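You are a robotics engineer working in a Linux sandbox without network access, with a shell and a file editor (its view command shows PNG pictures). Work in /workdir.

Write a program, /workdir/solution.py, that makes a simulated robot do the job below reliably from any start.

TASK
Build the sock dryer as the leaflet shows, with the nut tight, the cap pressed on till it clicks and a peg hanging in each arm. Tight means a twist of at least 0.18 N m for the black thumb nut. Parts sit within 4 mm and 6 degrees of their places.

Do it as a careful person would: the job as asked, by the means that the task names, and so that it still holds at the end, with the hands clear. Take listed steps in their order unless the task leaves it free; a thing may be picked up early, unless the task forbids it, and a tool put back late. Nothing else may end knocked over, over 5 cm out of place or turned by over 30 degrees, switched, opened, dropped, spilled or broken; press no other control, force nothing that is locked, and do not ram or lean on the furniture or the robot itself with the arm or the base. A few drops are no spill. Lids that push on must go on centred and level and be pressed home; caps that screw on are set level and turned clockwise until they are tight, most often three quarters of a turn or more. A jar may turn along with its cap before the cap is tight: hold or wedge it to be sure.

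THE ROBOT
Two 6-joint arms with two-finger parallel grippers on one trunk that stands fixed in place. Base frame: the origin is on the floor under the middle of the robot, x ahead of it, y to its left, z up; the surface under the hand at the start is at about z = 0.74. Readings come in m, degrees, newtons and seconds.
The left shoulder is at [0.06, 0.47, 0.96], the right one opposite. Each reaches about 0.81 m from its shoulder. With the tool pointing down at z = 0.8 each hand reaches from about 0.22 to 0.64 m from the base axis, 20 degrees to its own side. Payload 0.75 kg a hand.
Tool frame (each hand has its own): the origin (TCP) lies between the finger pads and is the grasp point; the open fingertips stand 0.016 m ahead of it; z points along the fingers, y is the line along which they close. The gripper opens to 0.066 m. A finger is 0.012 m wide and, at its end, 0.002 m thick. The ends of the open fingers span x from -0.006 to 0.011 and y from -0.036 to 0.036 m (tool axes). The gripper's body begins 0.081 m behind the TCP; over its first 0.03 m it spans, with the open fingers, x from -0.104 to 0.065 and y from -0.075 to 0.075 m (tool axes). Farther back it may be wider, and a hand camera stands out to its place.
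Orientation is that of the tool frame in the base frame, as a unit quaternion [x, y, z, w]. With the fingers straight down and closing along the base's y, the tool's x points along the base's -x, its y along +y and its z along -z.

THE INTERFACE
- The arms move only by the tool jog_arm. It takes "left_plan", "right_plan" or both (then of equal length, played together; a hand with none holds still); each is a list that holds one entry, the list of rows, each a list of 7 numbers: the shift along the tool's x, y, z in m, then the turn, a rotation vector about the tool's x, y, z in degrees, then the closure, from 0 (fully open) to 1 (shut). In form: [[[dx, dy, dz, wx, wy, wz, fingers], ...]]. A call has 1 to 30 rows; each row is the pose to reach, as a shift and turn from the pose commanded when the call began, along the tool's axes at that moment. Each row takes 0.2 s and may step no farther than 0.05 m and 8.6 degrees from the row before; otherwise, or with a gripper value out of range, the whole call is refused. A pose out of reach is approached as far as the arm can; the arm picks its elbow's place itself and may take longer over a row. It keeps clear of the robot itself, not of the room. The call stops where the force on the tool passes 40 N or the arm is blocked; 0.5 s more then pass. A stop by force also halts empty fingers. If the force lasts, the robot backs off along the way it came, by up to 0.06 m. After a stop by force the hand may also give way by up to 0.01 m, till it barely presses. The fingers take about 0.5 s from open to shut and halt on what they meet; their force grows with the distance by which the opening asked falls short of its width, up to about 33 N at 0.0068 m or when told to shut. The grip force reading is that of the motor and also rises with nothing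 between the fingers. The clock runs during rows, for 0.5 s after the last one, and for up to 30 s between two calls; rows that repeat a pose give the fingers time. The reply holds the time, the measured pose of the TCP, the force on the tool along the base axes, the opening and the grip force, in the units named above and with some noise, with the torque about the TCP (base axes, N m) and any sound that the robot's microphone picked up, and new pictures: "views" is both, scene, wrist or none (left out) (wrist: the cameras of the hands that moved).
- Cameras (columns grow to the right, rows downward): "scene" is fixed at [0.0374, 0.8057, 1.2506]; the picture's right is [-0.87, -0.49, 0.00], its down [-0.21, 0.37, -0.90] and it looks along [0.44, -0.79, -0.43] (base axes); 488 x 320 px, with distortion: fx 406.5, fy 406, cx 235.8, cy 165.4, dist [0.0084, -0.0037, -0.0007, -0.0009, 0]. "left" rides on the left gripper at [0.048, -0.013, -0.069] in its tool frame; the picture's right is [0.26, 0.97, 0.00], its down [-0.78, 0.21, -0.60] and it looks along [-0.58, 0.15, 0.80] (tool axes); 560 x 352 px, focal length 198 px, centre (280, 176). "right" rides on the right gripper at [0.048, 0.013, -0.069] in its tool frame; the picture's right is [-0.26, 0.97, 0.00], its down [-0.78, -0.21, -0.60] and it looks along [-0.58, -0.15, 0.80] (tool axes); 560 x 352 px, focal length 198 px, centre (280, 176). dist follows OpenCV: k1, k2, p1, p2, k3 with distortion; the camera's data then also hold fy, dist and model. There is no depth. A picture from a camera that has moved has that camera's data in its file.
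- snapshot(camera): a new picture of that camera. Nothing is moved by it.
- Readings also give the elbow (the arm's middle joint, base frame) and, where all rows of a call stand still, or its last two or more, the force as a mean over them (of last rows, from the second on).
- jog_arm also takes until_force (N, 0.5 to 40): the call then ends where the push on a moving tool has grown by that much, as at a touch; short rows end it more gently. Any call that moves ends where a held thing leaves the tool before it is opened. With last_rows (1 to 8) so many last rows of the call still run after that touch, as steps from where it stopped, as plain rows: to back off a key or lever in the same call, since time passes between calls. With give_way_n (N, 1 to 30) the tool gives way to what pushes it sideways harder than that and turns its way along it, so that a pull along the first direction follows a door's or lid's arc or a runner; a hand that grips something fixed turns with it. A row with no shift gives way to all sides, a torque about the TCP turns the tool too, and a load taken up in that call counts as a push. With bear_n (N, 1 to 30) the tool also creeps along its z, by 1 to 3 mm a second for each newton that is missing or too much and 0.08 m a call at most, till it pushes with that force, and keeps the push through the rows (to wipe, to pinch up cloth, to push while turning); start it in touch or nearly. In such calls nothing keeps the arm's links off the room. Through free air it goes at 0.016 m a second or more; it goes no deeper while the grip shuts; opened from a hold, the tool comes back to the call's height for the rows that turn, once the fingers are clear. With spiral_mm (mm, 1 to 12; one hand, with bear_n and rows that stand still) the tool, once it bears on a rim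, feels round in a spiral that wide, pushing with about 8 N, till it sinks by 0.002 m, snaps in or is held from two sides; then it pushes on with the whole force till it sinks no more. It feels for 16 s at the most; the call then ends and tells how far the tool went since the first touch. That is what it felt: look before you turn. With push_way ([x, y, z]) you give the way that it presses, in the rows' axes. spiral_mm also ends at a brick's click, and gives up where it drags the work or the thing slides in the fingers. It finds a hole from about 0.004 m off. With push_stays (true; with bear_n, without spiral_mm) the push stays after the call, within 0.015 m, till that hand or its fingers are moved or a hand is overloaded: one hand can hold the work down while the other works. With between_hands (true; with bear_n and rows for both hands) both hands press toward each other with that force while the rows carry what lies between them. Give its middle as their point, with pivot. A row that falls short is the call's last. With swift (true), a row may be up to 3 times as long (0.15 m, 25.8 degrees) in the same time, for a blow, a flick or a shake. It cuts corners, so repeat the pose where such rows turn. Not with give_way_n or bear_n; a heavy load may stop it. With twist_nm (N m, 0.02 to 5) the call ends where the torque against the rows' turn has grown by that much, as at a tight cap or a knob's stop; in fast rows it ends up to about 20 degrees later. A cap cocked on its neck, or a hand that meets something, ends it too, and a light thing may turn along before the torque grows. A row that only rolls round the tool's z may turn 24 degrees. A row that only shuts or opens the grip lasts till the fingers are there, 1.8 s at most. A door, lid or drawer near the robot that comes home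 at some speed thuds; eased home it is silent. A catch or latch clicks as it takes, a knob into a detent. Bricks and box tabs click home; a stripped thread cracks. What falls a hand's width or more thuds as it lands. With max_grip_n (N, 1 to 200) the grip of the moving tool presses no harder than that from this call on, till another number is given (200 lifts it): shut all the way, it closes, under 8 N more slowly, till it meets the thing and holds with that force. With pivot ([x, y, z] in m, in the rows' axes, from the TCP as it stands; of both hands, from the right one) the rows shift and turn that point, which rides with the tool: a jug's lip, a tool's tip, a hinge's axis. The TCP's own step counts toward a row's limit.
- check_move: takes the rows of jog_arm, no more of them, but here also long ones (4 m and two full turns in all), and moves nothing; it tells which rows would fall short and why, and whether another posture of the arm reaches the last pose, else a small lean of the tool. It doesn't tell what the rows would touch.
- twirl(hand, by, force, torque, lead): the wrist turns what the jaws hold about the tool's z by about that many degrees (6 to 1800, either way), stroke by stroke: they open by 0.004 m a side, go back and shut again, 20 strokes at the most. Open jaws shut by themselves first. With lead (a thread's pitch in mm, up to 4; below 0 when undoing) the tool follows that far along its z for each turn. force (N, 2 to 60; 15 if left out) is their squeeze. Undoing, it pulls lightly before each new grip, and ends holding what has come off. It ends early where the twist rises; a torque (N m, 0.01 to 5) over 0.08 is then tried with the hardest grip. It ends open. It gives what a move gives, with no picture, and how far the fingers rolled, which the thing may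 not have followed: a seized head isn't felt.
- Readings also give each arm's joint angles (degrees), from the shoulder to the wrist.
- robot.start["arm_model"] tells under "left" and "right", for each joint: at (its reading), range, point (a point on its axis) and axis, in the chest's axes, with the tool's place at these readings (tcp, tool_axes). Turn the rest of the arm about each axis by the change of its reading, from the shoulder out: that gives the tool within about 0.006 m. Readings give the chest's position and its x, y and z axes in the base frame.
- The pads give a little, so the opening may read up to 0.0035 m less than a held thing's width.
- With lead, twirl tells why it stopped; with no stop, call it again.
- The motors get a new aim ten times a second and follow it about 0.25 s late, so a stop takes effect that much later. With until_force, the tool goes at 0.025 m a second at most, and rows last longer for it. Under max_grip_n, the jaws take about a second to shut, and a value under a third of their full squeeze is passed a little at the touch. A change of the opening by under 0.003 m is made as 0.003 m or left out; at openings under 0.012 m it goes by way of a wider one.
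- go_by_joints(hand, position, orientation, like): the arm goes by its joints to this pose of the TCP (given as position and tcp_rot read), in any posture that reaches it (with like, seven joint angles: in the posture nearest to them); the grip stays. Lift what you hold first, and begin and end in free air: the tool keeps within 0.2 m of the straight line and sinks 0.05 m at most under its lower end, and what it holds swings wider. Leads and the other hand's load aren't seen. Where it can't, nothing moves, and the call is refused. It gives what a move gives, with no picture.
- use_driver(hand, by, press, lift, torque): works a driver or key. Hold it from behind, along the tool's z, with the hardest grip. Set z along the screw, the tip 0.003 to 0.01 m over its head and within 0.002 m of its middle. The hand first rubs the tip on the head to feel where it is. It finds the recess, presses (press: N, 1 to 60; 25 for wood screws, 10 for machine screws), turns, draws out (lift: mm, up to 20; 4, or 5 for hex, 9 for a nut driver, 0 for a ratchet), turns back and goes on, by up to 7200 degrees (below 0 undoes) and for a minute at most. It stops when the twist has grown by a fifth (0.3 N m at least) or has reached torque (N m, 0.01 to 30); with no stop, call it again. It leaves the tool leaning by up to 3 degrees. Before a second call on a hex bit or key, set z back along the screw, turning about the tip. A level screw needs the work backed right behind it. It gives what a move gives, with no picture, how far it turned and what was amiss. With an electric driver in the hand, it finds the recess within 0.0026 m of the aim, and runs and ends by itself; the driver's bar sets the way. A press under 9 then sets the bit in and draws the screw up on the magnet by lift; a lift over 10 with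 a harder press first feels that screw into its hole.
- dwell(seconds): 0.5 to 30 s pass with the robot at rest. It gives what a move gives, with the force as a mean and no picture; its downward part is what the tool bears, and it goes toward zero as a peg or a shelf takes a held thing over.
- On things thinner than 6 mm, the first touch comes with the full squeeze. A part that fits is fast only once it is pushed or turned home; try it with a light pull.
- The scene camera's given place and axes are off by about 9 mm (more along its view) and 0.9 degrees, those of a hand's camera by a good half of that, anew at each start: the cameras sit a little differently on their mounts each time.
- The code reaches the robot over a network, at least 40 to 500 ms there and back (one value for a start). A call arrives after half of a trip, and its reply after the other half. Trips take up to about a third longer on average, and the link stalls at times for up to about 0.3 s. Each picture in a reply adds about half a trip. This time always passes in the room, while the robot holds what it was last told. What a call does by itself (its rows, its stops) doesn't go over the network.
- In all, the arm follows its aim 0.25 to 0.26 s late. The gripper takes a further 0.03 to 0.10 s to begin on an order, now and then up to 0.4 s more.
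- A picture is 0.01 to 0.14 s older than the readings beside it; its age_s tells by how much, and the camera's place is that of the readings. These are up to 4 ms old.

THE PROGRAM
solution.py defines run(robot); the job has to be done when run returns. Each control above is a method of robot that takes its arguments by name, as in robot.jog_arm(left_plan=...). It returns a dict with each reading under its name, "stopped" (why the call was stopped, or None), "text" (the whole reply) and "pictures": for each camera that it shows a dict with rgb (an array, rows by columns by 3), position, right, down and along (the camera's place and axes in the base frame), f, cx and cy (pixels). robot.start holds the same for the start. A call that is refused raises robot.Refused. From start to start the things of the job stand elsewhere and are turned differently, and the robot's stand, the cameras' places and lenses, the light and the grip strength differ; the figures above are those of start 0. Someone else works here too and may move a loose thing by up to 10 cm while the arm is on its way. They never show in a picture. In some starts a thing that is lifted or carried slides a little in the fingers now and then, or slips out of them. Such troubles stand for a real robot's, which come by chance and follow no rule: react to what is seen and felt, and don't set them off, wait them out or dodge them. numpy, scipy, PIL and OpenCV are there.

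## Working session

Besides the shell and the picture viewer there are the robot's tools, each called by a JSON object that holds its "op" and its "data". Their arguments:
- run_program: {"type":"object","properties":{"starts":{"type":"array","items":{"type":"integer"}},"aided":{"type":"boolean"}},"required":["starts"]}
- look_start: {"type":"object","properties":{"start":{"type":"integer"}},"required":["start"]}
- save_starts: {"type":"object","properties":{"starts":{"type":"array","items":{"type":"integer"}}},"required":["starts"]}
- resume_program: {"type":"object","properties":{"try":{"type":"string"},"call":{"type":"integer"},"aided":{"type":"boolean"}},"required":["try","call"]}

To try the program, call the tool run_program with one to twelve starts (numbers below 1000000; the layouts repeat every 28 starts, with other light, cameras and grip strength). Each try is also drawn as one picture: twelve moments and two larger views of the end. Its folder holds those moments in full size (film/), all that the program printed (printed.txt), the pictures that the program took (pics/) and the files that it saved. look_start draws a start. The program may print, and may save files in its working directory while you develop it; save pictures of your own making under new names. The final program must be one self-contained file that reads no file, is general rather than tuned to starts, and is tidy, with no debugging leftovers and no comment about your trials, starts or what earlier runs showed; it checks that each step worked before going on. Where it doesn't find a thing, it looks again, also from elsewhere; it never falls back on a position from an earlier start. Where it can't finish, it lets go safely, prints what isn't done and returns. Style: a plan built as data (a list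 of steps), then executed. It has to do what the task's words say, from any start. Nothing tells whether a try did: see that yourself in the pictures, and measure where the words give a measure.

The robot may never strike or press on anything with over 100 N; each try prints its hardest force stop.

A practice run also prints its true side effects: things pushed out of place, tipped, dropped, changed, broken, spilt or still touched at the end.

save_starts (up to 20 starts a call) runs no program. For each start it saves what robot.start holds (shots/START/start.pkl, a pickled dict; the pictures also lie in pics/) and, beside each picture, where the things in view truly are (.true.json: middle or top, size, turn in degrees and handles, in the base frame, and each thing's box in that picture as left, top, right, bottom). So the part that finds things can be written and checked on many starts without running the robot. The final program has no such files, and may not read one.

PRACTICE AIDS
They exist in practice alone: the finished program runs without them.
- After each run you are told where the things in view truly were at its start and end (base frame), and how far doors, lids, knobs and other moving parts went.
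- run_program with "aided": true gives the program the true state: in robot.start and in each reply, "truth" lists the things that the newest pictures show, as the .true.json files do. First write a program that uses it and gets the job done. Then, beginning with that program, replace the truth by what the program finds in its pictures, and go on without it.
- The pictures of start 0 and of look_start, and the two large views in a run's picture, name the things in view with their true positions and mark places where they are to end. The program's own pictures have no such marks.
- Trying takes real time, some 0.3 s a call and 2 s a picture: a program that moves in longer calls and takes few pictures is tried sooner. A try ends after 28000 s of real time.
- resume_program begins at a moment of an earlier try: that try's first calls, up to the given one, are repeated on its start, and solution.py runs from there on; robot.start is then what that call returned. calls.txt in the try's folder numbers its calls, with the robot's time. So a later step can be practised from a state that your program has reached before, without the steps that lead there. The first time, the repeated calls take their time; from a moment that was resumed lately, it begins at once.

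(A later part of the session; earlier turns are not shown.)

```bash
cd /workdir && cat src/d_arm.py src/e_vision.py
```

```text
# ---------------------------------------------------------------- arms

SAG = np.array([0, 1.16, 1.03, 3, 1, 0]) * DEG
FRICTION = np.array([0.12, 0.275, 0.34, 0.15, 0.15, 0.15]) * DEG
FRICTION_PER_LOAD = np.array([0, 0.5, 0, 0, 1, 0]) * DEG
STIFFNESS = np.array([73, 260, 245, 41, 120, 10])
# How far an arm may be from its drawing: base pose, joint zeros, bending under load, camera mount.
ERROR_SIZES = np.r_[0.04, 0.04, 0.004, np.array([0.3, 0.3, 5, 0.6, 0.5, 0.5, 3.5, 2, 3, 0.1, 0.3, 0.5, 0.5, 0.8, 0.1]) * DEG,
                    0.0035, 0.0035, 0.007, np.full(3, 0.35 * DEG)]
GRIP_FORCE = 30


class Setback(Exception):
    """A step didn't go as planned."""


def nudges(count):
    return np.r_[np.zeros((1, count)), np.eye(count) * 1e-5]


class Arm(Body):
    """One arm: its readings, its true kinematics as far as learnt, and moves that allow for sag and friction."""

    def __init__(self, robot, side):
        self.robot, self.side, self.way = robot, side, 1 if side == 'left' else -1
        self.signs = np.array([-self.way, 1, 1, -self.way, 1, -self.way])
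        self.shoulder = at(0.06, 0.47 * self.way, 0.96)
        self.mount = at(0.0477, -0.0126 * self.way, -0.0685) @ turn(2, 165.17 * DEG * self.way) @ turn(1, 36.62 * DEG) @ turn(2, -90 * DEG)
        self.errors, self.drift, self.sightings = np.zeros(len(ERROR_SIZES)), EYE, []
        self.other = self.held = self.lost = self.command = self.way_out = None
        self.closure, self.slack, self.bias, self.sounds = 0.0, np.zeros(6), np.zeros(6), ''
        self.read(robot.start)

    @property
    def local(self):
        return self.tool(self.q)

    def slopes(self, q, point=np.zeros(3)):
        """Where a point of the tool is by the drawing, and how each joint moves it."""
        places = (links(q[..., None, :] + nudges(6), self.shoulder)[2] @ [*point, 1])[..., :3]
        return places[..., 0, :], (places[..., 1:, :] - places[..., :1, :]) / 1e-5

    def read(self, reply):
        """Takes the joint angles from a reply, sharpened by its reading of the tool's place."""
        q = np.delete(reply[self.side + '_joint angles'], 2) * DEG * self.signs
        place, J = self.slopes(q)
        self.q = q + J @ np.linalg.solve(J.T @ J + np.eye(3) * 0.03, reply[self.side + '_position'] - place)
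        self.width, self.force, self.torque = (reply[f'{self.side}_{name}'] for name in ('width', 'contact_force', 'torque'))

    def call(self, control, **arguments):
        try:
            reply = getattr(self.robot, control)(**arguments)
        except self.robot.Refused as refusal:
            self.command = None
            raise Setback(f'the {self.side} arm cannot go on ({refusal})')
        self.sounds += reply['text']
        if reply['stopped'] or any('out of reach' in key for key in reply):
            self.command = None
        for arm in (self, self.other):
            arm.read(reply)
        for arm in (self, self.other):
            if arm.held and (arm.width < max(0.3 * arm.grip - 0.002, 0.002) or arm is self and 'left the tool' in str(reply['stopped'])):
                arm.lost, arm.held, arm.command, self.command = arm.held.ride(None), None, None, None
                raise Setback(f'the {arm.lost.kind} slipped out of the {arm.side} hand')
        return reply

    def twist(self, point):
        """The torque on the tool about the upright through a point."""
        return (self.torque + np.cross(self.place - point, self.force))[2]

    def loads(self, q):
        """Gravity's torque on each joint, as a lever of the hand's weight."""
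        upper, fore, tool = links(q, self.shoulder)
        elbow, wrist, hand = fore[..., :3, 3], carry(fore, np.array([[FOREARM, 0, 0]]))[..., 0, :], tool[..., :3, 3]
        hand = (hand + wrist) / 2 - wrist
        roll = fore @ turn(0, q[..., 3])
        levers = [(upper[..., :3, 1], hand + 1.6 * (wrist - elbow) + 2.6 * (elbow - upper[..., :3, 3])),
                  (upper[..., :3, 1], hand + 1.6 * (wrist - elbow)), (fore[..., :3, 0], hand), (roll[..., :3, 1], hand)]
        torques = [axis[..., 1] * lever[..., 0] - axis[..., 0] * lever[..., 1] for axis, lever in levers]
        return np.stack([0 * torques[0], *torques, 0 * torques[0]], -1)

    def frames(self, q, errors=None):
        """Where upper arm, forearm and tool truly are at these readings."""
        e = self.errors if errors is None else errors
        return links(q + e[..., 6:12] + e[..., 12:18] * self.loads(q), self.drift @ self.shoulder @ pose(e[..., :6]))

    def tool(self, q):
        return self.frames(q)[2]

    def camera(self, q, errors=None):
        e = self.errors if errors is None else errors
        return self.frames(q, e)[2] @ self.mount @ pose(e[..., 18:])

    def learn(self):
        """Fits the arm's errors to the camera poses that the pictures have shown."""
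        q, seen, weights = map(np.array, zip(*self.sightings))
        self.drift = EYE
        for _ in range(4):
            miss = six(inv(self.camera(q, self.errors + nudges(len(self.errors))[:, None])) @ seen)
            J = np.moveaxis(miss[0] - miss[1:], 0, -1) / 1e-5
            surprise = np.einsum('ni,nij,nj->n', miss[0], weights, miss[0])
            JW = np.swapaxes(J, 1, 2) @ weights / (1 + surprise / max(12, 2 * np.median(surprise)))[:, None, None]
            self.errors = self.errors + np.linalg.solve((JW @ J).sum(0) + np.diag(ERROR_SIZES ** -2),
                                                        (JW @ miss[0][..., None]).sum(0)[:, 0] - self.errors / ERROR_SIZES ** 2)

    def postures(self, tool):
        """The readings at which the tool truly has this pose, for both postures of the wrist."""
        q = joints_for(tool, self.drift @ self.shoulder @ pose(self.errors[:6])) - self.errors[6:12]
        return q - self.errors[12:18] * self.loads(q - self.errors[12:18] * self.loads(q))

    def points(self, q, width=None):
        """The whole arm, with what it holds, as an obstacle."""
        upper, fore, tool = self.frames(q)
        rod = np.concatenate([ring(0.038, z, 10) for z in np.linspace(0, 0.3, 16)])
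        hand = [thing.points()[::3] for thing in hand_at(tool, width or self.width)]
        load = [Thing(self.held.kind, tool @ self.held.local).points()] if self.held else []
        return np.concatenate([*hand, *load, carry(upper, rod), carry(fore @ turn(1, 90 * DEG), rod)])

    def between(self, path, step):
        """The path, cut into pieces over which no part of the hand goes farther than the step."""
        out = [path[0]]
        for a, b in zip(path, path[1:]):
            tools = links(np.linspace(a, b, 9), self.shoulder)[2]
            shift, angle = apart(tools[:-1], tools[1:])
            size = max(8 * shift.max() / step, 8 * angle.max() / (step * 2.9), abs(b - a).max() / (step * 4.5))
            out += list(np.linspace(a, b, int(size) + 2)[1:])
        return np.array(out)

    def trace(self, tools, q):
        """The postures that lead on from q along a row of tool poses, or None where the arm can't follow them smoothly."""
        path = [q]
        for both in np.swapaxes(self.postures(np.array(tools)), 0, 1):
            path.append(min(path[-1] + wrap(both - path[-1]), key=lambda q: abs(q - path[-1]).sum()))
        path = np.array(path)
        return path[1:] if ((path[1:] > LOW) & (path[1:] < HIGH)).all() and abs(np.diff(path, axis=0)).max() < 25 * DEG else None

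    def line(self, q, tools, step=0.008):
        """The postures that lead on from q through some tool poses in straight lines."""
        line = [self.tool(q)]
        for T in tools:
            shift, angle = apart(line[-1], T)
            line += list(blend(line[-1], T, int(max(shift, 0.3 * angle) / step) + 1))
        path = self.trace(line[1:], q)
        if path is None:
            raise Setback(f'the {self.side} arm cannot reach that far')
        return path

    def anchor(self):
        """After a stop the commanded pose is unknown: commands the pose where the arm stands."""
        if self.command is None:
            aim = self.q - SAG * self.loads(self.q) + self.bias
            T = links(aim, self.shoulder)[2]
            self.call('go_by_joints', hand=self.side, position=T[:3, 3].tolist(), like=np.insert(aim * self.signs / DEG, 2, 0).tolist(),
                      orientation=Rotation.from_matrix(T[:3, :3]).as_quat().tolist())
            self.command, self.slack = aim, np.zeros(6)

    def play(self, aims, step=0.045, **options):
        """Commands a row of postures. Tells whether all of them ran."""
        self.anchor()
        aims = self.between([self.command, *aims], step)[1:]
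        for i in range(0, len(aims), 30):
            part, start = aims[i:i + 30], links(self.command, self.shoulder)[2]
            rows = np.c_[six(inv(start) @ links(part, self.shoulder)[2]) / [1, 1, 1, DEG, DEG, DEG], np.full(len(part), self.closure)]
            self.command = part[-1]
            self.call('jog_arm', **{self.side + '_plan': [rows.tolist()]}, **options)
            if self.command is None:
                return False
        return True

    def follow(self, path, step=0.035, **options):
        """Makes the soft joints follow straight pieces between postures. Tells whether they were not stopped."""
        self.anchor()
        path, aims = self.between([self.q, *path], step), []
        for before, q, load in zip(path, path[1:], self.loads(path[1:])):
            self.slack = np.clip(self.slack + (q - before) / (0.08 * DEG), -1, 1)
            aims.append(q - SAG * load + (FRICTION + FRICTION_PER_LOAD * abs(load)) * self.slack + self.bias)
        return self.play([*aims, aims[-1]], **options)

    def go(self, path):
        if not self.follow(path):
            raise Setback(f'the {self.side} arm was stopped')

    def glide(self, *tools, step=0.008):
        self.go(self.line(self.q, tools, step))

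    def settle(self, tool, tolerance, tries=3):
        """Goes to a pose in free air and corrects till the readings show it there."""
        for _ in range(tries):
            path = self.line(self.q, [tool])
            self.go(path)
            self.bias = np.clip(self.bias + 0.5 * (path[-1] - self.q), -0.5 * DEG, 0.5 * DEG)
            if norm((self.place - tool[:3, 3]) * [1, 1, 0.5]) < tolerance:
                break

    def push(self, tools, point, forces, step=0.006):
        """Aims at these poses, and so much beyond them that a point of the tool pushes with these forces."""
        path = np.array([self.line(self.q, [tool], 0.02)[-1] for tool in tools])
        give = (self.slopes(path, point)[1] @ np.array(forces, float)[..., None])[..., 0] / STIFFNESS
        return self.play(path - SAG * self.loads(path) + self.bias + give, step)

    def fingers(self, width, force=200):
        """Opens to a width, or at 0 grips with a force."""
        self.anchor()
        self.closure = 1 - min(width / OPEN, 1)
        self.play([self.command], max_grip_n=force)

    def take(self, part, aim, grasp, width):
        """Grips a part, having aimed the tool at a pose. Tells whether it is between the fingers."""
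        miss = pose(six(about(-PAD, inv(self.T) @ aim)) * [1, 0, 1, 0, 1, 0])
        self.fingers(0, GRIP_FORCE)
        self.call('dwell', seconds=0.5)
        if max(width - 0.007, 0.003) < self.width < width + 0.003:
            self.held, self.grip = part, width
            part.base, part.local, part.home = self, about(PAD, miss) @ inv(grasp), None
        return self.held is part

    def release(self, width):
        part, self.held = self.held.ride(None), None
        self.fingers(width)
        return part


# ---------------------------------------------------------------- pictures

CAMERA_PLAY = np.r_[np.full(3, 0.001), np.full(3, 0.25 * DEG)]


def hidden(points, eye, things, margin):
    """Which points the things, grown by the margin, hide from the eye."""
    solids, balls = np.concatenate([t.solids() for t in things]), np.concatenate([t.balls() for t in things])
    rays, centres = points - eye, balls[:, :3] - eye
    reach = unit(rays) @ centres.T
    i, j = np.nonzero((norm(centres) ** 2 - reach ** 2 < (balls[:, 3] + 0.003) ** 2) & (reach - balls[:, 3] < norm(rays)[:, None]))
    at_eye = (solids[..., :3] @ eye + solids[..., 3] - margin)[j]
    rise = (solids[j, :, :3] @ rays[i, :, None])[..., 0]
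    crossing = -at_eye / np.where(abs(rise) < 1e-9, 1e-9, rise)
    cut = np.where(rise <= -1e-9, crossing, 0).max(1) < np.where(rise > -1e-9, crossing, 1).min(1)
    return np.bincount(i[cut], minlength=len(points)) > 0


def surround(image):
    """The median around each pixel."""
    small = np.clip(image[2::4, 2::4], 0, 255).astype(np.uint8)
    return cv2.resize(cv2.medianBlur(small, 17).astype(np.float32), image.shape[::-1])


class Picture(Body):
    """A hand camera's picture, with its pose as best known."""

    def __init__(self, arm, data):
        self.arm, self.q, self.width = arm, arm.q, arm.width
        self.other_q, self.other_width = arm.other.q, arm.other.width
        self.f, self.centre = data['f'], np.array([data['cx'], data['cy']]) - 0.5
        self.size = np.array(data['rgb'].shape[1::-1])
        self.tones = cv2.GaussianBlur(data['rgb'].astype(np.float32), (0, 0), 0.6)
        self.maps = {}
        self.reset()

    def reset(self):
        """Puts the camera and the grippers where the arms' readings say."""
        self.local = self.home = self.arm.camera(self.q)
        self.fingers = [finger.ride(self) for finger in hand_at(self.arm.tool(self.q), self.width)[1:]]
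        self.other_hand = hand_at(self.arm.other.tool(self.other_q), self.other_width)

    def project(self, points, T=None):
        X = carry(inv(self.T if T is None else T), points)
        return X[..., :2] / np.maximum(X[..., 2:], 1e-3) * self.f + self.centre, X[..., 2]

    def rays(self, pixels):
        return np.c_[(pixels - self.centre) / self.f, np.ones(len(pixels))] @ self.T[:3, :3].T

    def shows(self, points, things=()):
        """Which points lie in the picture with nothing in front of them."""
        uv, depth = self.project(points)
        seen = (depth > 0.02) & (uv > 3).all(1) & (uv < self.size - 4).all(1)
        for blinds, margin in ((self.fingers, 0.0012), (self.other_hand, 0.002), (things, -4e-4)):
            if blinds and seen.any():
                seen[seen] = ~hidden(points[seen], self.place, blinds, margin)
        return seen

    def outline(self, thing, things):
        """The thing's edge samples in view, some pixels apart (in its own frame)."""
        E, view = thing.shape.edges, carry(inv(thing.T), self.place[None]) - thing.shape.edges[:, :3]
        first, second = (view * E[:, 6:9]).sum(1) > 0, (view * E[:, 9:12]).sum(1) > 0
        E = E[np.where(E[:, 12] > 0, first != second, first | second)]
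        uv, across = self.across(E, thing.T)
        cells = np.c_[uv / 3, np.arctan2(*across.T) % np.pi].astype(int) @ [4, 8192, 1]
        E = E[np.unique(cells, return_index=True)[1]]
        return E[self.shows(carry(thing.T, E[:, :3]), things)]

    def across(self, E, T):
        """Pixels of edge samples, and the direction across each edge."""
        uv = self.project(carry(T, E[:, :3]))[0]
        way = self.project(carry(T, E[:, :3] + 1e-4 * E[:, 3:6]))[0] - uv
        return uv, unit(way[:, ::-1] * [-1, 1] + 1e-12)

    def edge_offsets(self, uv, across, width):
        """How far across each sample the nearest clear edge lies, and how clear it is."""
        steps = np.arange(-int(5 * width) - 3, int(5 * width) + 4) / 2
        line = uv[:, None] + steps[:, None] * across[:, None]
        tones = sum(cv2.remap(self.tones, (line + k * across[:, None, ::-1] * [-1, 1]).astype(np.float32), None, cv2.INTER_CUBIC,
                              borderMode=cv2.BORDER_REPLICATE) for k in (-1, 0, 1)) / 3
        slope = norm(tones[:, 2:] - tones[:, :-2])
        before, peak, after, steps = slope[:, :-2], slope[:, 1:-1], slope[:, 2:], steps[2:-2]
        strength = ((peak >= after) & (peak > before)) * 8 * peak / np.sqrt(abs(tones[:, 2:-2].mean(-1)) + 10)
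        merit = np.minimum(strength, 30) * np.exp(-steps ** 2 / (2 * width ** 2))
        best = np.arange(len(uv)), merit.argmax(1)
        fine = 0.25 * (before - after)[best] / np.minimum((before - 2 * peak + after)[best], -1e-6)
        return steps[best[1]] + np.clip(fine, -0.25, 0.25), ramp(strength[best], 4, 16)

    def wood_offsets(self, uv, across, width):
        """The same for the step from wood to anything else, which can be told from far off."""
        steps, span = np.arange(-int(3 * width) - 14, int(3 * width) + 15), min(int(width) + 2, 14)
        wood = np.cumsum(self.lookup(self.wood(), uv[:, None] + steps[:, None] * across[:, None]), 1)
        step, steps = (2 * wood[:, span:-span] - wood[:, 2 * span:] - wood[:, :-2 * span]) / (2 * span), steps[span:-span] + 0.5
        best = np.argmax(np.where(step > 0.6, step + 0.3 * np.exp(-steps ** 2 / (2 * width ** 2)), 0), 1)
        return steps[best], ramp(step[np.arange(len(uv)), best], 0.6, 0.9)

    def clear(self, things=()):
        """1 where the picture shows what lies on the table, 0 where a gripper or one of the things stands before it."""
        rays = self.rays(np.c_[tuple(grid(*[np.arange(1.5, n, 4) for n in self.size[::-1]]))][:, ::-1])
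        ends = self.place + rays * np.minimum((self.place[2] - 0.79) / np.maximum(-rays[:, 2], 1e-3), 1)[:, None]
        clear = self.shows(ends, things).reshape(-1, self.size[0] // 4).astype(np.uint8)
        return cv2.resize(cv2.erode(clear, None, borderValue=0).astype(np.float32), self.size)

    def wood(self):
        """1 where wood shows, -1 where something else does, 0 behind the grippers."""
        if 'board' not in self.maps:
            self.maps['board'] = (2 * self.colour('wood') - 1) * self.clear()
        return self.maps['board']

    def colour(self, name):
        """How much each pixel looks like a colour."""
        if name not in self.maps:
            r, g, b = np.moveaxis(self.tones * (1 + 0.8 * (self.tones / 255) ** 5), -1, 0)
            total = r + g + b + 30
            warm, green = (r - b) / total, (2 * g - r - b) / total
            light, wood = total / (6 * surround(total / 6) + 3), ramp(surround(warm * 500 + 100), 130, 150)
            grey = ramp(warm, 0.12, 0.06) * ramp(abs(green), 0.07, 0.04)
            self.maps.update(wood=ramp(warm, 0.06, 0.13), teal=ramp(green - warm, 0.06, 0.14), pink=ramp(green, -0.06, -0.12),
                             yellow=ramp(green, 0.04, 0.07) * ramp(warm, 0.03, 0.07),
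                             white=grey * np.maximum(ramp(light, 1.03, 1.15), 0.8 * wood * ramp(light, 0.45, 0.65)),
                             black=ramp(warm, 0.16, 0.08) * ramp(abs(green), 0.1, 0.06) * ramp(light - 0.3 * wood, 0.9, 0.65))
        return self.maps[name]

    def lookup(self, image, uv):
        flat = np.clip(uv + 0.5, 0, self.size - 1).astype(np.int32) @ np.array([1, self.size[0]], np.int32)
        return image.ravel()[flat]


def spread(thing, frame, millimetres, degrees):
    """How far a thing may be off along and about the axes of a frame, as shifts and turns in its own."""
    T = inv(thing.T) @ frame
    R = T[:3, :3]
    return np.block([[R, np.cross(T[:3, 3], R.T).T], [0 * R, R]]) * np.r_[np.array(millimetres) / 1000, np.array(degrees) * DEG]


def fit(pictures, things, free=None, widths=(2.5, 1.5, 1, 1), play=CAMERA_PLAY, seek=Picture.edge_offsets, blinds=()):
    """Moves the cameras (by their play, if any) and the free things (by their spreads) till the things' edges meet the pictures'.

    Gives for each thing how many of its edge samples found an edge, and how many are in view."""
    spreads = {**(free or {}), **{picture: play for picture in pictures if play is not None}}
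    slots = {body: np.arange(6 * i, 6 * i + 6) for i, body in enumerate(spreads)}
    homes = inv(np.array([body.local if body.home is None else body.home for body in spreads]))
    stiffness = block_diag(*[inv(S @ S.T) if S.ndim == 2 else np.diag(S ** -2.0) for S in spreads.values()])
    outlines = [[(thing, E) for thing in things for E in [picture.outline(thing, [*things, *blinds])] if len(E)] for picture in pictures]
    for width in widths:
        H, pull = stiffness.copy(), -stiffness @ six(homes @ np.array([body.local for body in spreads])).ravel()
        found = {thing: np.zeros(2) for thing in things}
        for picture, parts in zip(pictures, outlines):
            picture.firmness = np.zeros((6, 6))
            for thing, E in parts:
                uv, across = picture.across(E, thing.T)
                offset, clear = seek(picture, uv, across, width)
                X = carry(inv(picture.T) @ thing.T, E[:, :3])
                depth = np.maximum(X[:, 2], 0.02)
                slope = np.c_[across, -(across * X[:, :2]).sum(1) / depth] * (picture.f / depth)[:, None]
                blur = (0.5 * width) ** 2 + (2e-4 * picture.f / depth) ** 2
                weight = clear / blur / (1 + offset ** 2 / (4 * blur)) ** 2
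                found[thing] += ((abs(offset) < 1.5 * np.sqrt(blur)) & (clear > 0.2)).sum(), len(E)
                signs = {body: (body in thing.chain()) - (body is picture) for body in (picture, *thing.chain()) if body in spreads}
                if signs:
                    frames = [inv(body.T) @ picture.T for body in signs]
                    J = np.hstack([sign * np.c_[slope @ T[:3, :3].T, np.cross(carry(T, X), slope @ T[:3, :3].T)]
                                   for sign, T in zip(signs.values(), frames)])
                    index = np.concatenate([slots[body] for body in signs])
                    H[np.ix_(index, index)] += J.T * weight @ J
                    pull[index] += J.T @ (weight * offset)
                    if list(signs) == [picture]:
                        picture.firmness += J.T * weight @ J
        for body, step in zip(spreads, np.linalg.solve(H, pull).reshape(-1, 6)):
            body.local = body.local @ pose(step)
    return found


def rate(*counts):
    """How well some things fit, from 0 to 1."""
    hits, samples = np.sum(counts, 0)
    return hits / (samples + 10)


def calibrate(pictures):
    """Lets the arms learn from pictures whose poses were fitted."""
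    for picture in pictures:
        weight = picture.firmness @ inv(np.eye(6) + (0.5 * CAMERA_PLAY[:, None]) ** 2 * picture.firmness)
        picture.arm.sightings.append((picture.q, picture.T, weight))
    for arm in {picture.arm for picture in pictures}:
        arm.learn()


def over_board(x, y):
    """How far inside the board's edge a place lies."""
    x0, x1, y0, y1 = BOARD_SPAN
    return np.minimum(np.minimum(x - x0, x1 - x), np.minimum(y - y0, y1 - y))


def find_board(pictures):
    """The rough pose of the board; from then on it defines the frame that the arms are calibrated in."""
    x, y = grid(np.arange(-0.225, 0.2, 0.015), np.arange(-0.51, 0.52, 0.015))
    inside = np.minimum(over_board(x, y), np.hypot(x, y) - BASE_RADIUS)
    marks, signs = np.c_[x, y, 0 * x + BOARD], np.sign(inside) * (abs(inside) < 0.06)
    x, y, yaw = grid(np.arange(0.3, 0.7, 0.02), np.arange(-0.26, 0.2, 0.02), np.arange(-16, 17, 4) * DEG)
    layouts, match = at(x, y) @ turn(2, yaw), 0
    for picture in pictures:
        uv, depth = picture.project(marks[signs != 0], inv(layouts) @ picture.T)
        match = match + (picture.lookup(picture.wood(), uv) * (depth > 0)) @ signs[signs != 0]
    return layouts[np.argmax(match)]


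def align(pictures, layout, reach):
    """Learns the arms' errors afresh from where the pictures show the board; they may be some pixels (reach) off."""
    rim, fixed = [Thing('rim', layout)], [Thing('board', layout), Thing('mast', layout)]
    rounds = [(rim, Picture.wood_offsets, width) for width in (40, 30, 20, 15, 10, 7, 5, 4, 3, 2) if width <= reach]
    for things, seek, width in rounds + [(fixed, Picture.edge_offsets, width) for width in (2, 2, 1.5, 1)]:
        for picture in pictures:
            picture.reset()
            picture.arm.sightings.clear()
            fit([picture], things, widths=[width] * 2, play=4 * width * CAMERA_PLAY, seek=seek)
        calibrate(pictures)
```

```bash
cd /workdir && cat src/f_search.py src/g_plan.py
```

```text
# ---------------------------------------------------------------- finding parts

VOXEL = 0.002
RANDOM = np.random.default_rng(0)
LOOSE = np.r_[np.full(3, 0.003), np.full(3, 8 * DEG)]
# How parts may lie, as turns about their own x and y, and which poses look nearly alike.
LIES = dict(arm=[(0, 0), (0, 10), (180, 0), (90, 0), (-90, 0)], sleeve=[(0, 0), (90, 0)], peg=[(0, 0), (100, 0), (180, 0)])
TWINS = dict(arm=at(z=0.0096) @ turn(0, np.array([90, 180, 270]) * DEG) @ at(z=-0.0096), hub=turn(2, np.array([15, 30, 45]) * DEG))


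def ground(points):
    """The height of table, board, rails or base under points given in the board's frame."""
    x, y = points[..., 0], points[..., 1]
    rails = (abs(abs(x - 0.0421) - 0.026) < 0.004) & (abs(y - 0.29) < 0.135)
    return np.where(rails, 0.7696, np.where(np.hypot(x, y) < BASE_RADIUS, BASE_TOP, np.where(over_board(x, y) > 0, BOARD, TABLE)))


class Volume:
    """How much each place over a stretch of the table has a colour in all the pictures that show it."""

    def __init__(self, pictures, colour, layout, low, high):
        self.layout, self.low, self.count = layout, low, ((high - low) / VOXEL).astype(int)
        total, weight = np.zeros((2, *self.count[::-1]), np.float32)
        x, y = np.meshgrid(*[low[k] + VOXEL * np.arange(self.count[k]) for k in (0, 1)])
        for picture in pictures:
            camera = inv(layout) @ picture.T
            K = np.array([[picture.f, 0, picture.centre[0]], [0, picture.f, picture.centre[1]], [0, 0, 1]]) @ inv(camera)[:3]
            near = 0.04 / ((x - camera[0, 3]) ** 2 + (y - camera[1, 3]) ** 2 + (BOARD - camera[2, 3]) ** 2)
            near = (near * (K[2, 0] * x + K[2, 1] * y + K[2, 2] * BOARD + K[2, 3] > 0.03)).astype(np.float32)
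            layers = np.dstack([picture.colour(colour) * picture.view, picture.view])
            for k in range(self.count[2]):
                plane = np.c_[K[:, :2] * VOXEL, K @ [*low[:2], low[2] + k * VOXEL, 1]]
                seen = cv2.warpPerspective(layers, plane, self.count[:2], flags=cv2.WARP_INVERSE_MAP | cv2.INTER_LINEAR)
                total[k] += seen[..., 0] * near
                weight[k] += seen[..., 1] * near
        self.values = (total / (weight + 0.25)).T.copy()

    def cells(self, points):
        return tuple(np.moveaxis(np.clip((points - self.low) / VOXEL + 0.5, 0, self.count - 1).astype(np.int32), -1, 0))

    def erase(self, thing, fading=0.8):
        for shift in np.array(grid(*[[-0.002, 0, 0.002]] * 3)).T:
            self.values[self.cells(carry(inv(self.layout), thing.points()) + shift)] *= fading

    def guesses(self, kind, count):
        """Poses at which a part rests on the ground, lies within the colour and has none around it."""
        shape = SHAPES[kind]
        share = 1 + 3 * abs(shape.skin[:, 5]) * (kind == 'sleeve')
        skin = RANDOM.choice(shape.skin, min(80, len(share)), replace=False, p=share / share.sum())
        core, halo = skin[:, :3] - 0.001 * skin[:, 3:], skin[:, :3] + 0.006 * skin[:, 3:]
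        halo = halo[depth_in(shape.solids, halo).max(1) < -0.004]
        feet = np.r_[RANDOM.permutation(shape.corners)[:40], skin[:30, :3]]

        def gap(T):
            points = carry(T, feet)
            return (points[..., 2] - ground(points)).min(-1)

        def merit(T):
            lit = 0.15 + np.maximum(T[..., 2, :3] @ skin[:, 3:].T, 0)
            return np.average(self.values[self.cells(carry(T, core))], -1, lit) - 0.7 * self.values[self.cells(carry(T, halo))].mean(-1)

        salient = np.maximum(self.values - 0.8 * uniform_filter(self.values, (45, 45, 1)), 0)[..., 4:] ** 3
        spots = np.unravel_index(np.searchsorted(np.cumsum(salient, dtype=float), RANDOM.random(12000) * salient.sum(dtype=float)), salient.shape)
        lies = RANDOM.choice(LIES.get(kind, [(0, 0)]), 12000) * DEG
        T = turn(2, RANDOM.uniform(0, 2 * np.pi, 12000)) @ turn(0, lies[:, 0]) @ turn(1, lies[:, 1])
        T[:, :3, 3] = self.low + VOXEL * np.transpose(spots) - (T[:, :3, :3] @ RANDOM.choice(core, 12000)[..., None])[..., 0]
        T[:, 2, 3] -= gap(T)
        marks = core[:6] if kind == 'arm' else np.zeros((1, 3))
        for keep, size in zip((300, 300, 200, 200, 100, 100, 60, 60, 60, 60), np.geomspace(1, 0.25, 10)):
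            T = T[distinct(T, merit(T), marks, keep, 0.006)]
            steps = RANDOM.normal(size=(len(T), 16, 6)) * LOOSE * size * (np.arange(16) > 0)[:, None]
            steps[..., 3:5] *= RANDOM.random((len(T), 16, 1)) < 0.5
            T = T[:, None] @ pose(steps)
            T = T[np.arange(len(T)), (merit(T) - 15 * np.maximum(abs(gap(T)) - 0.002, 0)).argmax(1)]
        T = T[distinct(T, merit(T), marks, count, 0.012)]
        return self.layout @ T[merit(T) > max(0.08, 0.4 * merit(T).max())]


def distinct(poses, merits, marks, count, gap):
    """The best poses that differ by a gap at the marks."""
    order = np.argsort(-merits)[:3000]
    places, kept = carry(poses[order], marks), []
    while len(order) and len(kept) < count:
        kept.append(order[0])
        others = norm(places - places[0]).mean(1) > gap
        order, places = order[others], places[others]
    return kept


def best_views(pictures, thing, count):
    """The pictures that show a thing largest."""
    points = carry(thing.T, thing.shape.corners[::3])
    size = [(picture.lookup(picture.view, uv) * (depth > 0)).mean() / norm(picture.place - thing.place)
            for picture in pictures for uv, depth in [picture.project(points)]]
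    return [pictures[i] for i in np.argsort(size)[::-1][:count] if size[i] > 1]


def likeness(thing, pictures, blinds):
    """The share of a thing's upper faces that shows in its colour."""
    skin, found = thing.skin(), []
    for picture in pictures:
        facing = (skin[:, 5] > 0.5) & ((skin[:, 3:] * unit(picture.place - skin[:, :3])).sum(1) > 0.2)
        points = skin[facing, :3][picture.shows(skin[facing, :3], [thing, *blinds])]
        found += list(picture.lookup(picture.colour(thing.shape.colour), picture.project(points)[0]))
    return np.sum(found) / (len(found) + 3)


def refine(thing, pictures, blinds, rounds=((3, 2, 1.5), (1.5, 1, 1))):
    """Fits a thing's edges to the pictures and rates how well it is seen."""
    for widths in rounds:
        found = fit(pictures, [thing], {thing: widths[0] * LOOSE}, widths, None, blinds=blinds)
    thing.rating = rate(found[thing]) * ramp(likeness(thing, pictures, blinds), -0.2, 0.7)
    return thing


def best_twin(thing, pictures, blinds):
    while thing.rating > 0.45:
        best = max((refine(Thing(thing.kind, thing.T @ twin), pictures, blinds) for twin in TWINS.get(thing.kind, [EYE])), key=lambda twin: twin.rating)
        if best.rating < thing.rating + 0.015:
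            break
        thing = best
    return thing


def pin(part, pictures, things, play, starts, enough=0.8):
    """Fits a part, with the things that ride on it, from one starting pose after another till it fits well; keeps the best fit."""
    group, fits = [part] + [thing for thing in things if part in thing.chain()[1:]], []
    for start in starts:
        part.local = part.home = start
        for widths in ((4, 3, 2), (1.5, 1.5, 1)):
            found = fit(pictures, group, {part: play}, widths, None, blinds=[thing for thing in things if thing not in group])
        fits.append((rate(*found.values()), part.local, start))
        if fits[-1][0] > enough:
            break
    part.rating, part.local, part.home = max(fits, key=lambda fit: fit[0])


def search(kind, pictures, volume, known, count):
    """Up to so many parts of a kind that the pictures show besides the known things."""
    found, patience = [], 3
    while len(found) < count and patience:
        rated, patience = [], patience - 1
        for T in volume.guesses(kind, 3 + 2 * (count - len(found))):
            views = best_views(pictures, Thing(kind, T), 5)
            rated.append(best_twin(refine(Thing(kind, T), views, known + found), views, known + found))
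        for thing in sorted(rated, key=lambda thing: -thing.rating):
            overlap = max((depth_in(other.solids(), thing.points()).max(1) > -0.002).mean() for other in known + found if other.kind != 'board')
            if thing.rating > 0.74 and overlap < 0.25 and len(found) < count:
                found.append(thing)
                volume.erase(thing)
                patience = 3
            elif thing.rating < 0.5:
                volume.erase(thing, 0.98)
    return found


# ---------------------------------------------------------------- planning

ROUND = turn(2, np.arange(0, 360, 10) * DEG)
EITHER_WAY = np.r_[ROUND, ROUND @ turn(0, np.pi)]
SYMMETRY = dict(dish=ROUND, sleeve=EITHER_WAY, hub=ROUND[::6], arm=ROUND[:1], disc=EITHER_WAY, nut=ROUND, cap=ROUND, peg=ROUND[::18])
HANDOVER_COST, PICK_LIFT = 3, 0.06
ALOFT = at(z=2)
Pick = namedtuple('Pick', 'part arm q aim grasp width')


def tool_at(place, heading, tilt, roll):
    """The tool with its pads at a place, tilted from straight down towards a heading (degrees)."""
    return place @ turn(2, heading * DEG) @ turn(1, -tilt * DEG) @ DOWN @ turn(2, roll * DEG) @ at(*-PAD)


def opening(width):
    return min(width + 0.016, OPEN)


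def release_opening(width):
    return min(width + 0.009, OPEN)


def backed(tool, distance=0.05):
    """The tool drawn back from a grasp, along its fingers and a little upwards."""
    return tool @ at(*distance * unit(np.array([0.3 * tool[2, 0], 0, -1])))


@cache
def grasps(kind):
    """The ways to hold a part: the tool's pose in the part's frame, the width held, and a cost."""
    def family(width, cost, xs, zs, headings, tilts, frame=EYE):
        x, z, heading, tilt, roll = grid(xs, zs, headings, tilts, [0, 180])
        return tool_at(at(x, 0, z) @ frame, heading, tilt, roll), np.full(len(x), width), cost(x, z, abs(tilt)) + 0 * x

    upper, every = np.arange(0, 91, 10), np.arange(0, 181, 10)
    if kind == 'arm':
        sets = [family(0.0092, lambda x, z, tilt: 12 * (x + 0.04) + tilt / 150, [-0.04, -0.02, 0, 0.015], [0.01], [0], np.arange(-165, 181, 15)),
                family(0.0264, lambda x, z, tilt: 2, [RING], [0.011], [*range(45, 136, 15), 180, *range(225, 316, 15)], np.arange(15, 76, 15)),
                *[family(0.0129, lambda x, z, tilt: 10 * (x + 0.04) + tilt / 150, [-0.025, -0.005, 0.015], [0.0096], [0], np.arange(-60, 61, 15),
                         turn(0, side * DEG)) for side in (90, -90)]]
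    elif kind == 'peg':
        sets = [family(0.022, lambda x, z, tilt: tilt / 200, [0], [0.024], np.arange(0, 180, 30), np.arange(0, 106, 15)),
                family(0.0072, lambda x, z, tilt: 0.5, [0], [0.009, 0.004], [0], np.arange(60, 136, 15))]
    else:
        width, middle, heights, headings, tilts = dict(
            dish=(0.0254, 0.008, [0.008, 0.014], [0], every), sleeve=(0.026, 0, [-0.01, 0, 0.008, 0.014], [0], upper),
            hub=(0.058, 0, [0, 0.006], [0, 15, 30, 45], every), disc=(0.0542, 0, [0.0015, 0.003, 0.0045], [0], upper),
            nut=(0.0312, 0.003, [0.003, 0.005], [0], every), cap=(0.017, -0.002, [-0.002, 0.001], [0], every))[kind]
        sets = [family(width, lambda x, z, tilt: abs(z - middle) / np.ptp(SHAPES[kind].corners[:, 2]) * 2 + tilt / 200, [0], heights, headings, tilts)]
    tools, widths, costs = map(np.concatenate, zip(*sets))
    part = Space(EYE, [Thing(kind, ALOFT).points()])
    clear = [part.hand_gap(ALOFT @ tool, width + 0.006) > 0.001 and part.hand_gap(ALOFT @ tool @ at(z=-0.015), opening(width)) > 0.002
             for tool, width in zip(tools, widths)]
    return tools[clear], widths[clear], costs[clear]


def cheapest(bounds, price, patience=10 ** 6):
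    """The cheapest choice, given what each costs at least and a function that gives a choice's cost and result."""
    best = np.inf, None
    for index in zip(*np.unravel_index(np.argsort(bounds, axis=None)[:patience], np.shape(bounds))):
        if not bounds[index] < best[0] - 0.1:
            break
        best = min(best, price(*index), key=lambda choice: choice[0])
    return best


def ease(arm, tools):
    """The better posture for each tool pose, and how awkward it is."""
    q = np.nan_to_num(arm.postures(tools))
    margin = (np.minimum(q - LOW, HIGH - q) * [1, 4, 1, 1, 1, 1]).min(-1)
    cost = (2 * ramp(q[..., 2], 55 * DEG, 22 * DEG) ** 2 + 2 * ramp(abs(q[..., 4]), 28 * DEG, 8 * DEG) + ramp(margin, 25 * DEG, 5 * DEG)
            + 0.1 * abs(q[..., 3]) + 0.03 * abs(q[..., 5]))
    over_table = (tools[..., 2, :3] @ PALM.corners.T).min(-1) + tools[..., 2, 3] > TABLE
    cost = np.where((margin > 5 * DEG) & (q[..., 2] > 22 * DEG) & (abs(q[..., 4]) > 8 * DEG) & over_table, cost, np.inf)
    return np.where((cost[0] <= cost[1])[..., None], q[0], q[1]), cost.min(0)


class Space:
    """Obstacles as points over the table."""

    def __init__(self, layout, points):
        self.layout, self.to_board, self.points = layout, inv(layout), np.concatenate(points).astype(np.float32)
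        self.tall = self.points[self.points[:, 2] > 0.8][::3]

    def plus(self, *points):
        return Space(self.layout, [self.points, *points])

    def hand_gap(self, tool, width, load=None):
        """How far a hand, and a part that rides on it, stay from the obstacles. The fingertips may graze the table."""
        local = carry(inv(tool).astype(np.float32), self.points)
        local = local[(abs(local - np.float32([-0.01, 0, -0.07])) < np.float32([0.14, 0.14, 0.2])).all(1)]
        gaps = [PALM.distance(local) - 0.003, FINGER.distance(np.c_[local[:, 0], abs(local[:, 1]) - width / 2, local[:, 2]])]
        tips = FINGER.corners + [0, width / 2, -0.003]
        corners = [tips, tips * [1, -1, 1], PALM.corners * 1.03]
        if load:
            gaps.append(load.shape.distance(carry(inv(load.local), local)))
            corners.append(carry(load.local, load.shape.corners))
        corners = carry(self.to_board @ tool, np.concatenate(corners))
        return min(*gaps, (corners[:, 2] - np.where(over_board(*corners.T[:2]) > -0.004, BOARD, TABLE)).min())

    def gap(self, arm, path, width, load=None, enough=0.0):
        """The least gap of hand and forearm along a path; ends early under enough."""
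        least = ROOM
        for _, fore, tool in zip(*arm.frames(np.atleast_2d(path))):
            local = carry(inv(fore), self.tall)
            local[:, 0] -= np.clip(local[:, 0], 0, FOREARM)
            least = min(least, self.hand_gap(tool, width, load), norm(local).min(initial=1) - 0.05)
            if least < enough:
                break
        return least

    def stroke(self, arm, q, tools, width):
        """What it costs to take the tool from a posture through some poses (inf: it can't be done)."""
        line = [arm.tool(q)]
        if self.hand_gap(line[0], width) < 0.001:
            return np.inf
        for T in tools:
            line += list(blend(line[-1], T, int(apart(line[-1], T)[0] / 0.015) + 1))
        costs = ease(arm, np.array(line))[1]
        if costs.max() == np.inf or (path := arm.trace(line, q)) is None:
            return np.inf
        gap = self.gap(arm, path, width, enough=0.001)
        return costs.max() - costs[0] + 1.5 * ramp(gap, 0.007, 0.001) ** 2 if gap >= 0.001 else np.inf

    def route(self, arm, goal):
        """Postures that lead the arm to a goal, clear of everything and with its load over the table."""
        ends = [min(self.gap(arm, q, arm.width, arm.held, -1) - 0.002, 0.02) for q in (arm.q, goal)]
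        front = min(max(0.2, self.layout[0, 3] - 0.2 if arm.held else 0), arm.place[0], arm.tool(goal)[0, 3]) - 0.01

        @cache
        def free(a, b):
            path = arm.between([stops[a], stops[b]], 0.015)
            tools = arm.tool(path)
            near = [ends[k] + 0.25 * np.maximum(apart(tools, arm.tool(stops[k]))[0] - 0.03, 0) for k in (0, 1)]
            needs = np.minimum(np.minimum(*near), 0.02)
            return tools[:, 0, 3].min() > front and all(self.gap(arm, path[i], arm.width, arm.held) >= needs[i] for i in RANDOM.permutation(len(path)))

        stops = [arm.q, goal] + [q - [0, lift, 0, 0, 0, 0] for q in (arm.q, goal) for lift in (8 * DEG, 20 * DEG)]
        stops += [path[-1] for q in (arm.q, goal) if (path := arm.trace(blend(arm.tool(q), backed(arm.tool(q), 0.08), 5), q)) is not None]
        for spread in np.linspace(0.1, 0.7, 80):
            q = arm.q + (goal - arm.q) * RANDOM.random() + RANDOM.normal(size=6) * spread * [0.6, 0.5, 0.7, 1, 1, 1] - [0, 0.2, 0, 0, 0, 0]
            q = np.clip(q, LOW + [0.1, 0.1, 0.4, 0.1, 0.1, 0.1], HIGH - 0.1)
            if arm.tool(q)[0, 3] > front and self.gap(arm, q, arm.width, arm.held) > 0.02:
                stops.append(q)
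        lengths = norm((np.array(stops)[:, None] - stops) * [1, 1, 1, 0.4, 0.4, 0.2]) + 0.1
        while True:
            before, way = dijkstra(lengths, indices=0, return_predecessors=True)[1], [1]
            while way[-1] > 0:
                way.append(before[way[-1]])
            if way[-1] < 0:
                raise Setback(f'no free way for the {arm.side} arm')
            blocked = next((pair for pair in zip(way, way[1:]) if not free(*sorted(pair))), None)
            if not blocked:
                return [stops[i] for i in way[-2::-1]]
            lengths[blocked] = lengths[blocked[::-1]] = np.inf


class Reach:
    """For each grasp (rows), the best of some tool poses (columns) for an arm to come to, open at and rise from."""

    def __init__(self, space, arm, tools, extra_costs, widths, openings, lift):
        self.space, self.arm, self.tools, self.widths, self.openings, self.lift = space, arm, tools, widths, openings, lift
        self.q, costs = ease(arm, tools)
        self.costs = costs + extra_costs
        self.bounds = self.costs.min(1)
        self.best = cache(lambda k: cheapest(self.costs[k], lambda s: self.price(k, s)))

    def price(self, k, s):
        q, tool = self.q[k, s], self.tools[k, s]
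        cost = self.costs[k, s] + self.space.stroke(self.arm, q, [backed(tool)], self.openings[k])
        if cost < np.inf:
            cost += self.space.stroke(self.arm, q, [at(z=self.lift) @ tool], self.widths[k] + 0.008)
        return cost, s


def hand_points(tool, width):
    return np.concatenate([thing.points()[::2 if thing.kind == 'palm' else 1] for thing in hand_at(tool, width)])


def passing_cost(first, first_width, second, second_width):
    """How well two hands get along on one part (inf: they would touch)."""
    gap = ROOM
    for a, a_width, b, b_width in ((first, first_width, second, second_width), (second, second_width, first, first_width)):
        if gap > 0.003:
            space = Space(EYE, [hand_points(ALOFT @ a, a_width)])
            gap = min(gap, *[space.hand_gap(ALOFT @ b @ at(z=-back), width) for back, width in ((0, b_width), (0, opening(b_width)), (0.025, opening(b_width)))])
    return HANDOVER_COST + 1.5 * ramp(gap, 0.012, 0.003) + ramp(first[:3, 2] @ second[:3, 2], 0, 0.8) if gap > 0.003 else np.inf


class Chooser:
    """Chooses the hands and grasps that bring a part to its seat, which it enters from some height (lift) above."""

    def __init__(self, space, arms, kind, seat, lift):
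        self.space, self.arms, self.kind, self.lift = space, arms, kind, lift
        self.tools, self.widths, self.costs = grasps(kind)
        self.turns = SYMMETRY[kind][::max(1, len(SYMMETRY[kind]) // 12)]
        # A peg may face any way, and be let go a little above its seat.
        variants = np.concatenate([at(z=z) @ ROUND[::2] for z in (0, 0.006, 0.014, 0.02)]) if kind == 'peg' else SYMMETRY[kind]
        self.goals, self.goal_costs = seat @ variants, 40 * variants[:, 2, 3]
        self.ends = cache(lambda arm: self.reach_goals(arm, self.tools, self.widths))

    def reach_goals(self, arm, tools, widths):
        return Reach(self.space, arm, self.goals @ tools[:, None], self.goal_costs, widths, [*map(release_opening, widths)], self.lift)

    def reach_part(self, arm, part):
        """A part that lies flat may be taken askew: it turns as the fingers shut."""
        lies = self.kind == 'arm' or abs(part.T[2, 2]) < 0.9
        skews = np.array([0, -15, 15, -30, 30] if lies else [0])
        index, skew = grid(np.arange(len(SYMMETRY[self.kind]))[::3 if lies and self.kind != 'peg' else 1], skews)
        holds = SYMMETRY[self.kind][index] @ self.tools[:, None]
        tools = about((part.T @ holds @ [*PAD, 1])[..., :3], turn(2, skew * DEG)) @ part.T @ holds
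        return holds, Reach(self.space, arm, tools, abs(skew) / 12, self.widths, [*map(opening, self.widths)], PICK_LIFT)

    def end(self, arm, k):
        return self.ends(arm).best(k)[0] + self.costs[k]

    @cache
    def least_end(self, arm):
        return cheapest(self.ends(arm).bounds + self.costs, lambda k: (self.end(arm, k), k))[0]

    def onward(self, arm, grasp, width, passes):
        """Cost and choice of the other hand's grasp, for a part to be passed on once or twice."""
        tools = self.turns[None] @ self.tools[:, None]
        facing = HANDOVER_COST + ramp(tools[..., :3, 2] @ grasp[:3, 2], 0, 0.8)
        facing[norm(tools[..., :3, 3] - 0.02 * tools[..., :3, 2] - grasp[:3, 3] + 0.02 * grasp[:3, 2]) < 0.03] = np.inf
        if passes == 1:
            rest, bounds = lambda k, s: self.end(arm.other, k), self.ends(arm.other).bounds + self.costs
        else:
            rest = lambda k, s: self.onward(arm.other, tools[k, s], self.widths[k], 1)[0] + self.costs[k] / 2
            bounds = self.costs / 2 + HANDOVER_COST + self.least_end(arm) + 0.5

        def price(k, s):
            if passes == 1 and rest(k, s) == np.inf:
                return np.inf, None
            cost = passing_cost(grasp, width, tools[k, s], self.widths[k])
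            return cost + (rest(k, s) if cost < np.inf else 0), (tools[k, s], self.widths[k])
        return cheapest(facing + bounds[:, None], price, 12 if passes == 2 else 10 ** 6)

    def from_table(self, parts):
        """The best pick among some parts, or None."""
        starts = [(part, arm, *self.reach_part(arm, part)) for part in parts for arm in self.arms]
        bounds = [[reach.bounds + rest for rest in (self.ends(arm).bounds + self.costs, self.costs / 2 + HANDOVER_COST + self.least_end(arm.other) + 0.5,
                                                    self.costs / 2 + 2 * HANDOVER_COST + self.least_end(arm) + 1)] for _, arm, _, reach in starts]

        def price(i, passes, k):
            part, arm, holds, reach = starts[i]
            cost, s = reach.best(k)
            if cost == np.inf:
                return cost, None
            cost += self.onward(arm, self.tools[k], self.widths[k], passes)[0] + self.costs[k] / 2 if passes else self.end(arm, k)
            return cost, Pick(part, arm, reach.q[k, s], inv(part.T) @ reach.tools[k, s], holds[k, s], self.widths[k])
        return cheapest(np.array(bounds), price)[1]

    def from_hand(self, arm):
        """What to do with a held part: no passes with posture and goal, or some with the next grasp and width; or None."""
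        def price(passes):
            if passes:
                cost, choice = self.onward(arm, inv(arm.held.local), arm.grip, passes)
                return cost, (passes, choice)
            reach = self.reach_goals(arm, inv(arm.held.local)[None], [arm.grip])
            cost, s = reach.best(0)
            return cost, (0, (reach.q[0, s], self.goals[s]))
        return cheapest(np.arange(3) * (HANDOVER_COST + 1.0), price)[1]


def meeting(space, giver, grasp, width):
    """Postures at which one hand offers its part and the other takes it with a grasp, low over the table and with the cameras looking down."""
    count, taker = 8000, giver.other
    poses = space.layout @ at(*RANDOM.uniform([-0.19, -0.25, 0.84], [0, 0.3, 1.1], (count, 3)).T)
    poses[:, :3, :3] = Rotation.random(count, random_state=RANDOM).as_matrix()
    tools = poses @ inv(giver.held.local), poses @ grasp
    (first, first_cost), (second, second_cost) = ease(giver, tools[0]), ease(taker, tools[1])
    costs = first_cost + second_cost + 4 * poses[:, 2, 3] + (tools[0] @ giver.mount)[:, 2, 2] / 2 + (tools[1] @ taker.mount)[:, 2, 2]

    def price(i):
        cost = costs[i]
        for arm, q, wide in ((giver, first[i], giver.grip), (taker, second[i], width)):
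            if min(space.gap(arm, q, OPEN, arm.held), arm.tool(q)[0, 3] - 0.2) < 0.022:
                return np.inf, None
            cost += space.stroke(arm, q, [arm.tool(q) @ at(z=-0.06)], OPEN)
        forearms = [carry(arm.frames(q)[1], np.linspace([0, 0, 0], [FOREARM, 0, 0], 8)) for arm, q in ((giver, first[i]), (taker, second[i]))]
        return cost if norm(forearms[0][:, None] - forearms[1]).min() > 0.16 else np.inf, (first[i], second[i])
    return cheapest(costs, price)[1]


def spare_place(space, arm):
    """A posture at which the hand holds its part just over a free bit of the board, upright if it can; or None."""
    count = 8000
    x, y, heading, tilt, roll = RANDOM.uniform([-0.15, -0.38, 0, 0, 0], [0.08, 0.38, 360, 55, 360], (count, 5)).T
    tools = tool_at(space.layout @ at(x, y), heading, tilt, roll)
    load = carry(arm.held.local, arm.held.shape.corners)
    tips = FINGER.corners + [0, opening(arm.grip) / 2, 0]
    lowest = [(tools[:, 2, :3] @ points.T).min(1) for points in (load, tips, tips * [1, -1, 1], PALM.corners)]
    tools[:, 2, 3] = BOARD + 0.005 - np.min(lowest, 0)
    q, costs = ease(arm, tools)
    costs += 100 * (lowest[0] - np.min(lowest, 0)) - 3 * (tools @ arm.held.local)[:, 2, 2]

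    def price(i):
        room = norm(space.points[:, :2] - (tools[i] @ arm.held.local)[:2, 3]).min() - norm(arm.held.shape.corners).max()
        if room < 0.02:
            return np.inf, None
        return costs[i] + ramp(room, 0.06, 0.02) + space.stroke(arm, q[i], [at(z=0.05) @ tools[i]], opening(arm.grip)), q[i]
    return cheapest(costs, price)[1]


def viewpoint(space, arm, spot, blinds, distance, elevation, unlike=()):
    """A posture from which the arm's camera sees a spot well, from another side than the given places; or None."""
    count = 6000
    heading, rise = RANDOM.uniform(0, 2 * np.pi, count), elevation * DEG + RANDOM.normal(size=count) * 12 * DEG
    away = distance * RANDOM.uniform(0.95, 1.6, count) ** 2
    aim = turn(2, RANDOM.uniform(0, 2 * np.pi, count)) @ turn(1, RANDOM.uniform(-25, 25, count) * DEG) @ turn(0, RANDOM.uniform(-29, -20, count) * DEG)
    cameras = at(*spot) @ turn(2, heading) @ turn(1, -rise - np.pi / 2) @ at(z=-away) @ aim
    q, cost = ease(arm, cameras @ inv(arm.mount))
    cost = 0.5 * cost + 1.5 * away / distance + abs(rise - elevation * DEG) * 1.5 + 0.1 * abs(q - arm.q).sum(1) + 0.5 * cameras[:, 2, 2]
    for place in unlike:
        cost += 2 * (unit(cameras[:, :3, 3] - spot) @ unit(place - spot)) ** 2

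    def price(i):
        if arm.tool(q[i])[0, 3] < 0.2 or space.gap(arm, q[i], OPEN) < 0.02:
            return np.inf, None
        return cost[i] + 4 * hidden(spot + ring(0.008, 0.002, 8), cameras[i, :3, 3], blinds, 0).mean(), q[i]
    return cheapest(cost, price, 1500)[1]


def swings(space, arm, nut):
    """Cost and choice (headings, tilt, roll) of a clockwise swing of the hand round the nut."""
    start, span, tilt, roll = grid(np.arange(0, 360, 10), [110, 90, 70, 50, 30], np.arange(20, 91, 10), [0, 180])
    headings = start[:, None] - span[:, None] * np.linspace(0, 1, 9)
    tools = tool_at(at(*nut), headings, tilt[:, None], roll[:, None])
    q, costs = ease(arm, tools)
    costs = costs.max(1) + 150 / span + tilt / 50

    def price(i):
        path = arm.trace(tools[i], q[i, 0])
        if path is None or space.gap(arm, path, 0.046) < 0.002:
            return np.inf, None
        return costs[i] + space.stroke(arm, q[i, 0], [backed(tools[i, 0])], 0.046), (path, headings[i], tilt[i], roll[i])
    return cheapest(costs, price)


def bracing(space, arm, stand):
    """Cost and posture for pressing the shut fingers on the rim of the stand's base."""
    side, heading, tilt, roll = grid(np.arange(0, 360, 15), np.arange(0, 360, 15), np.arange(20, 66, 5), [0, 180])
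    tools = tool_at(stand @ turn(2, side * DEG) @ at(0.061, 0, BASE_TOP + 0.014), heading - side, tilt, roll)
    tools[:, :3, 3] -= 0.005 * tools[:, :3, 2]
    q, costs = ease(arm, tools)
    costs += tilt / 40
    return cheapest(costs, lambda i: (costs[i] + space.stroke(arm, q[i], [backed(tools[i])], 0.004), q[i]))
```

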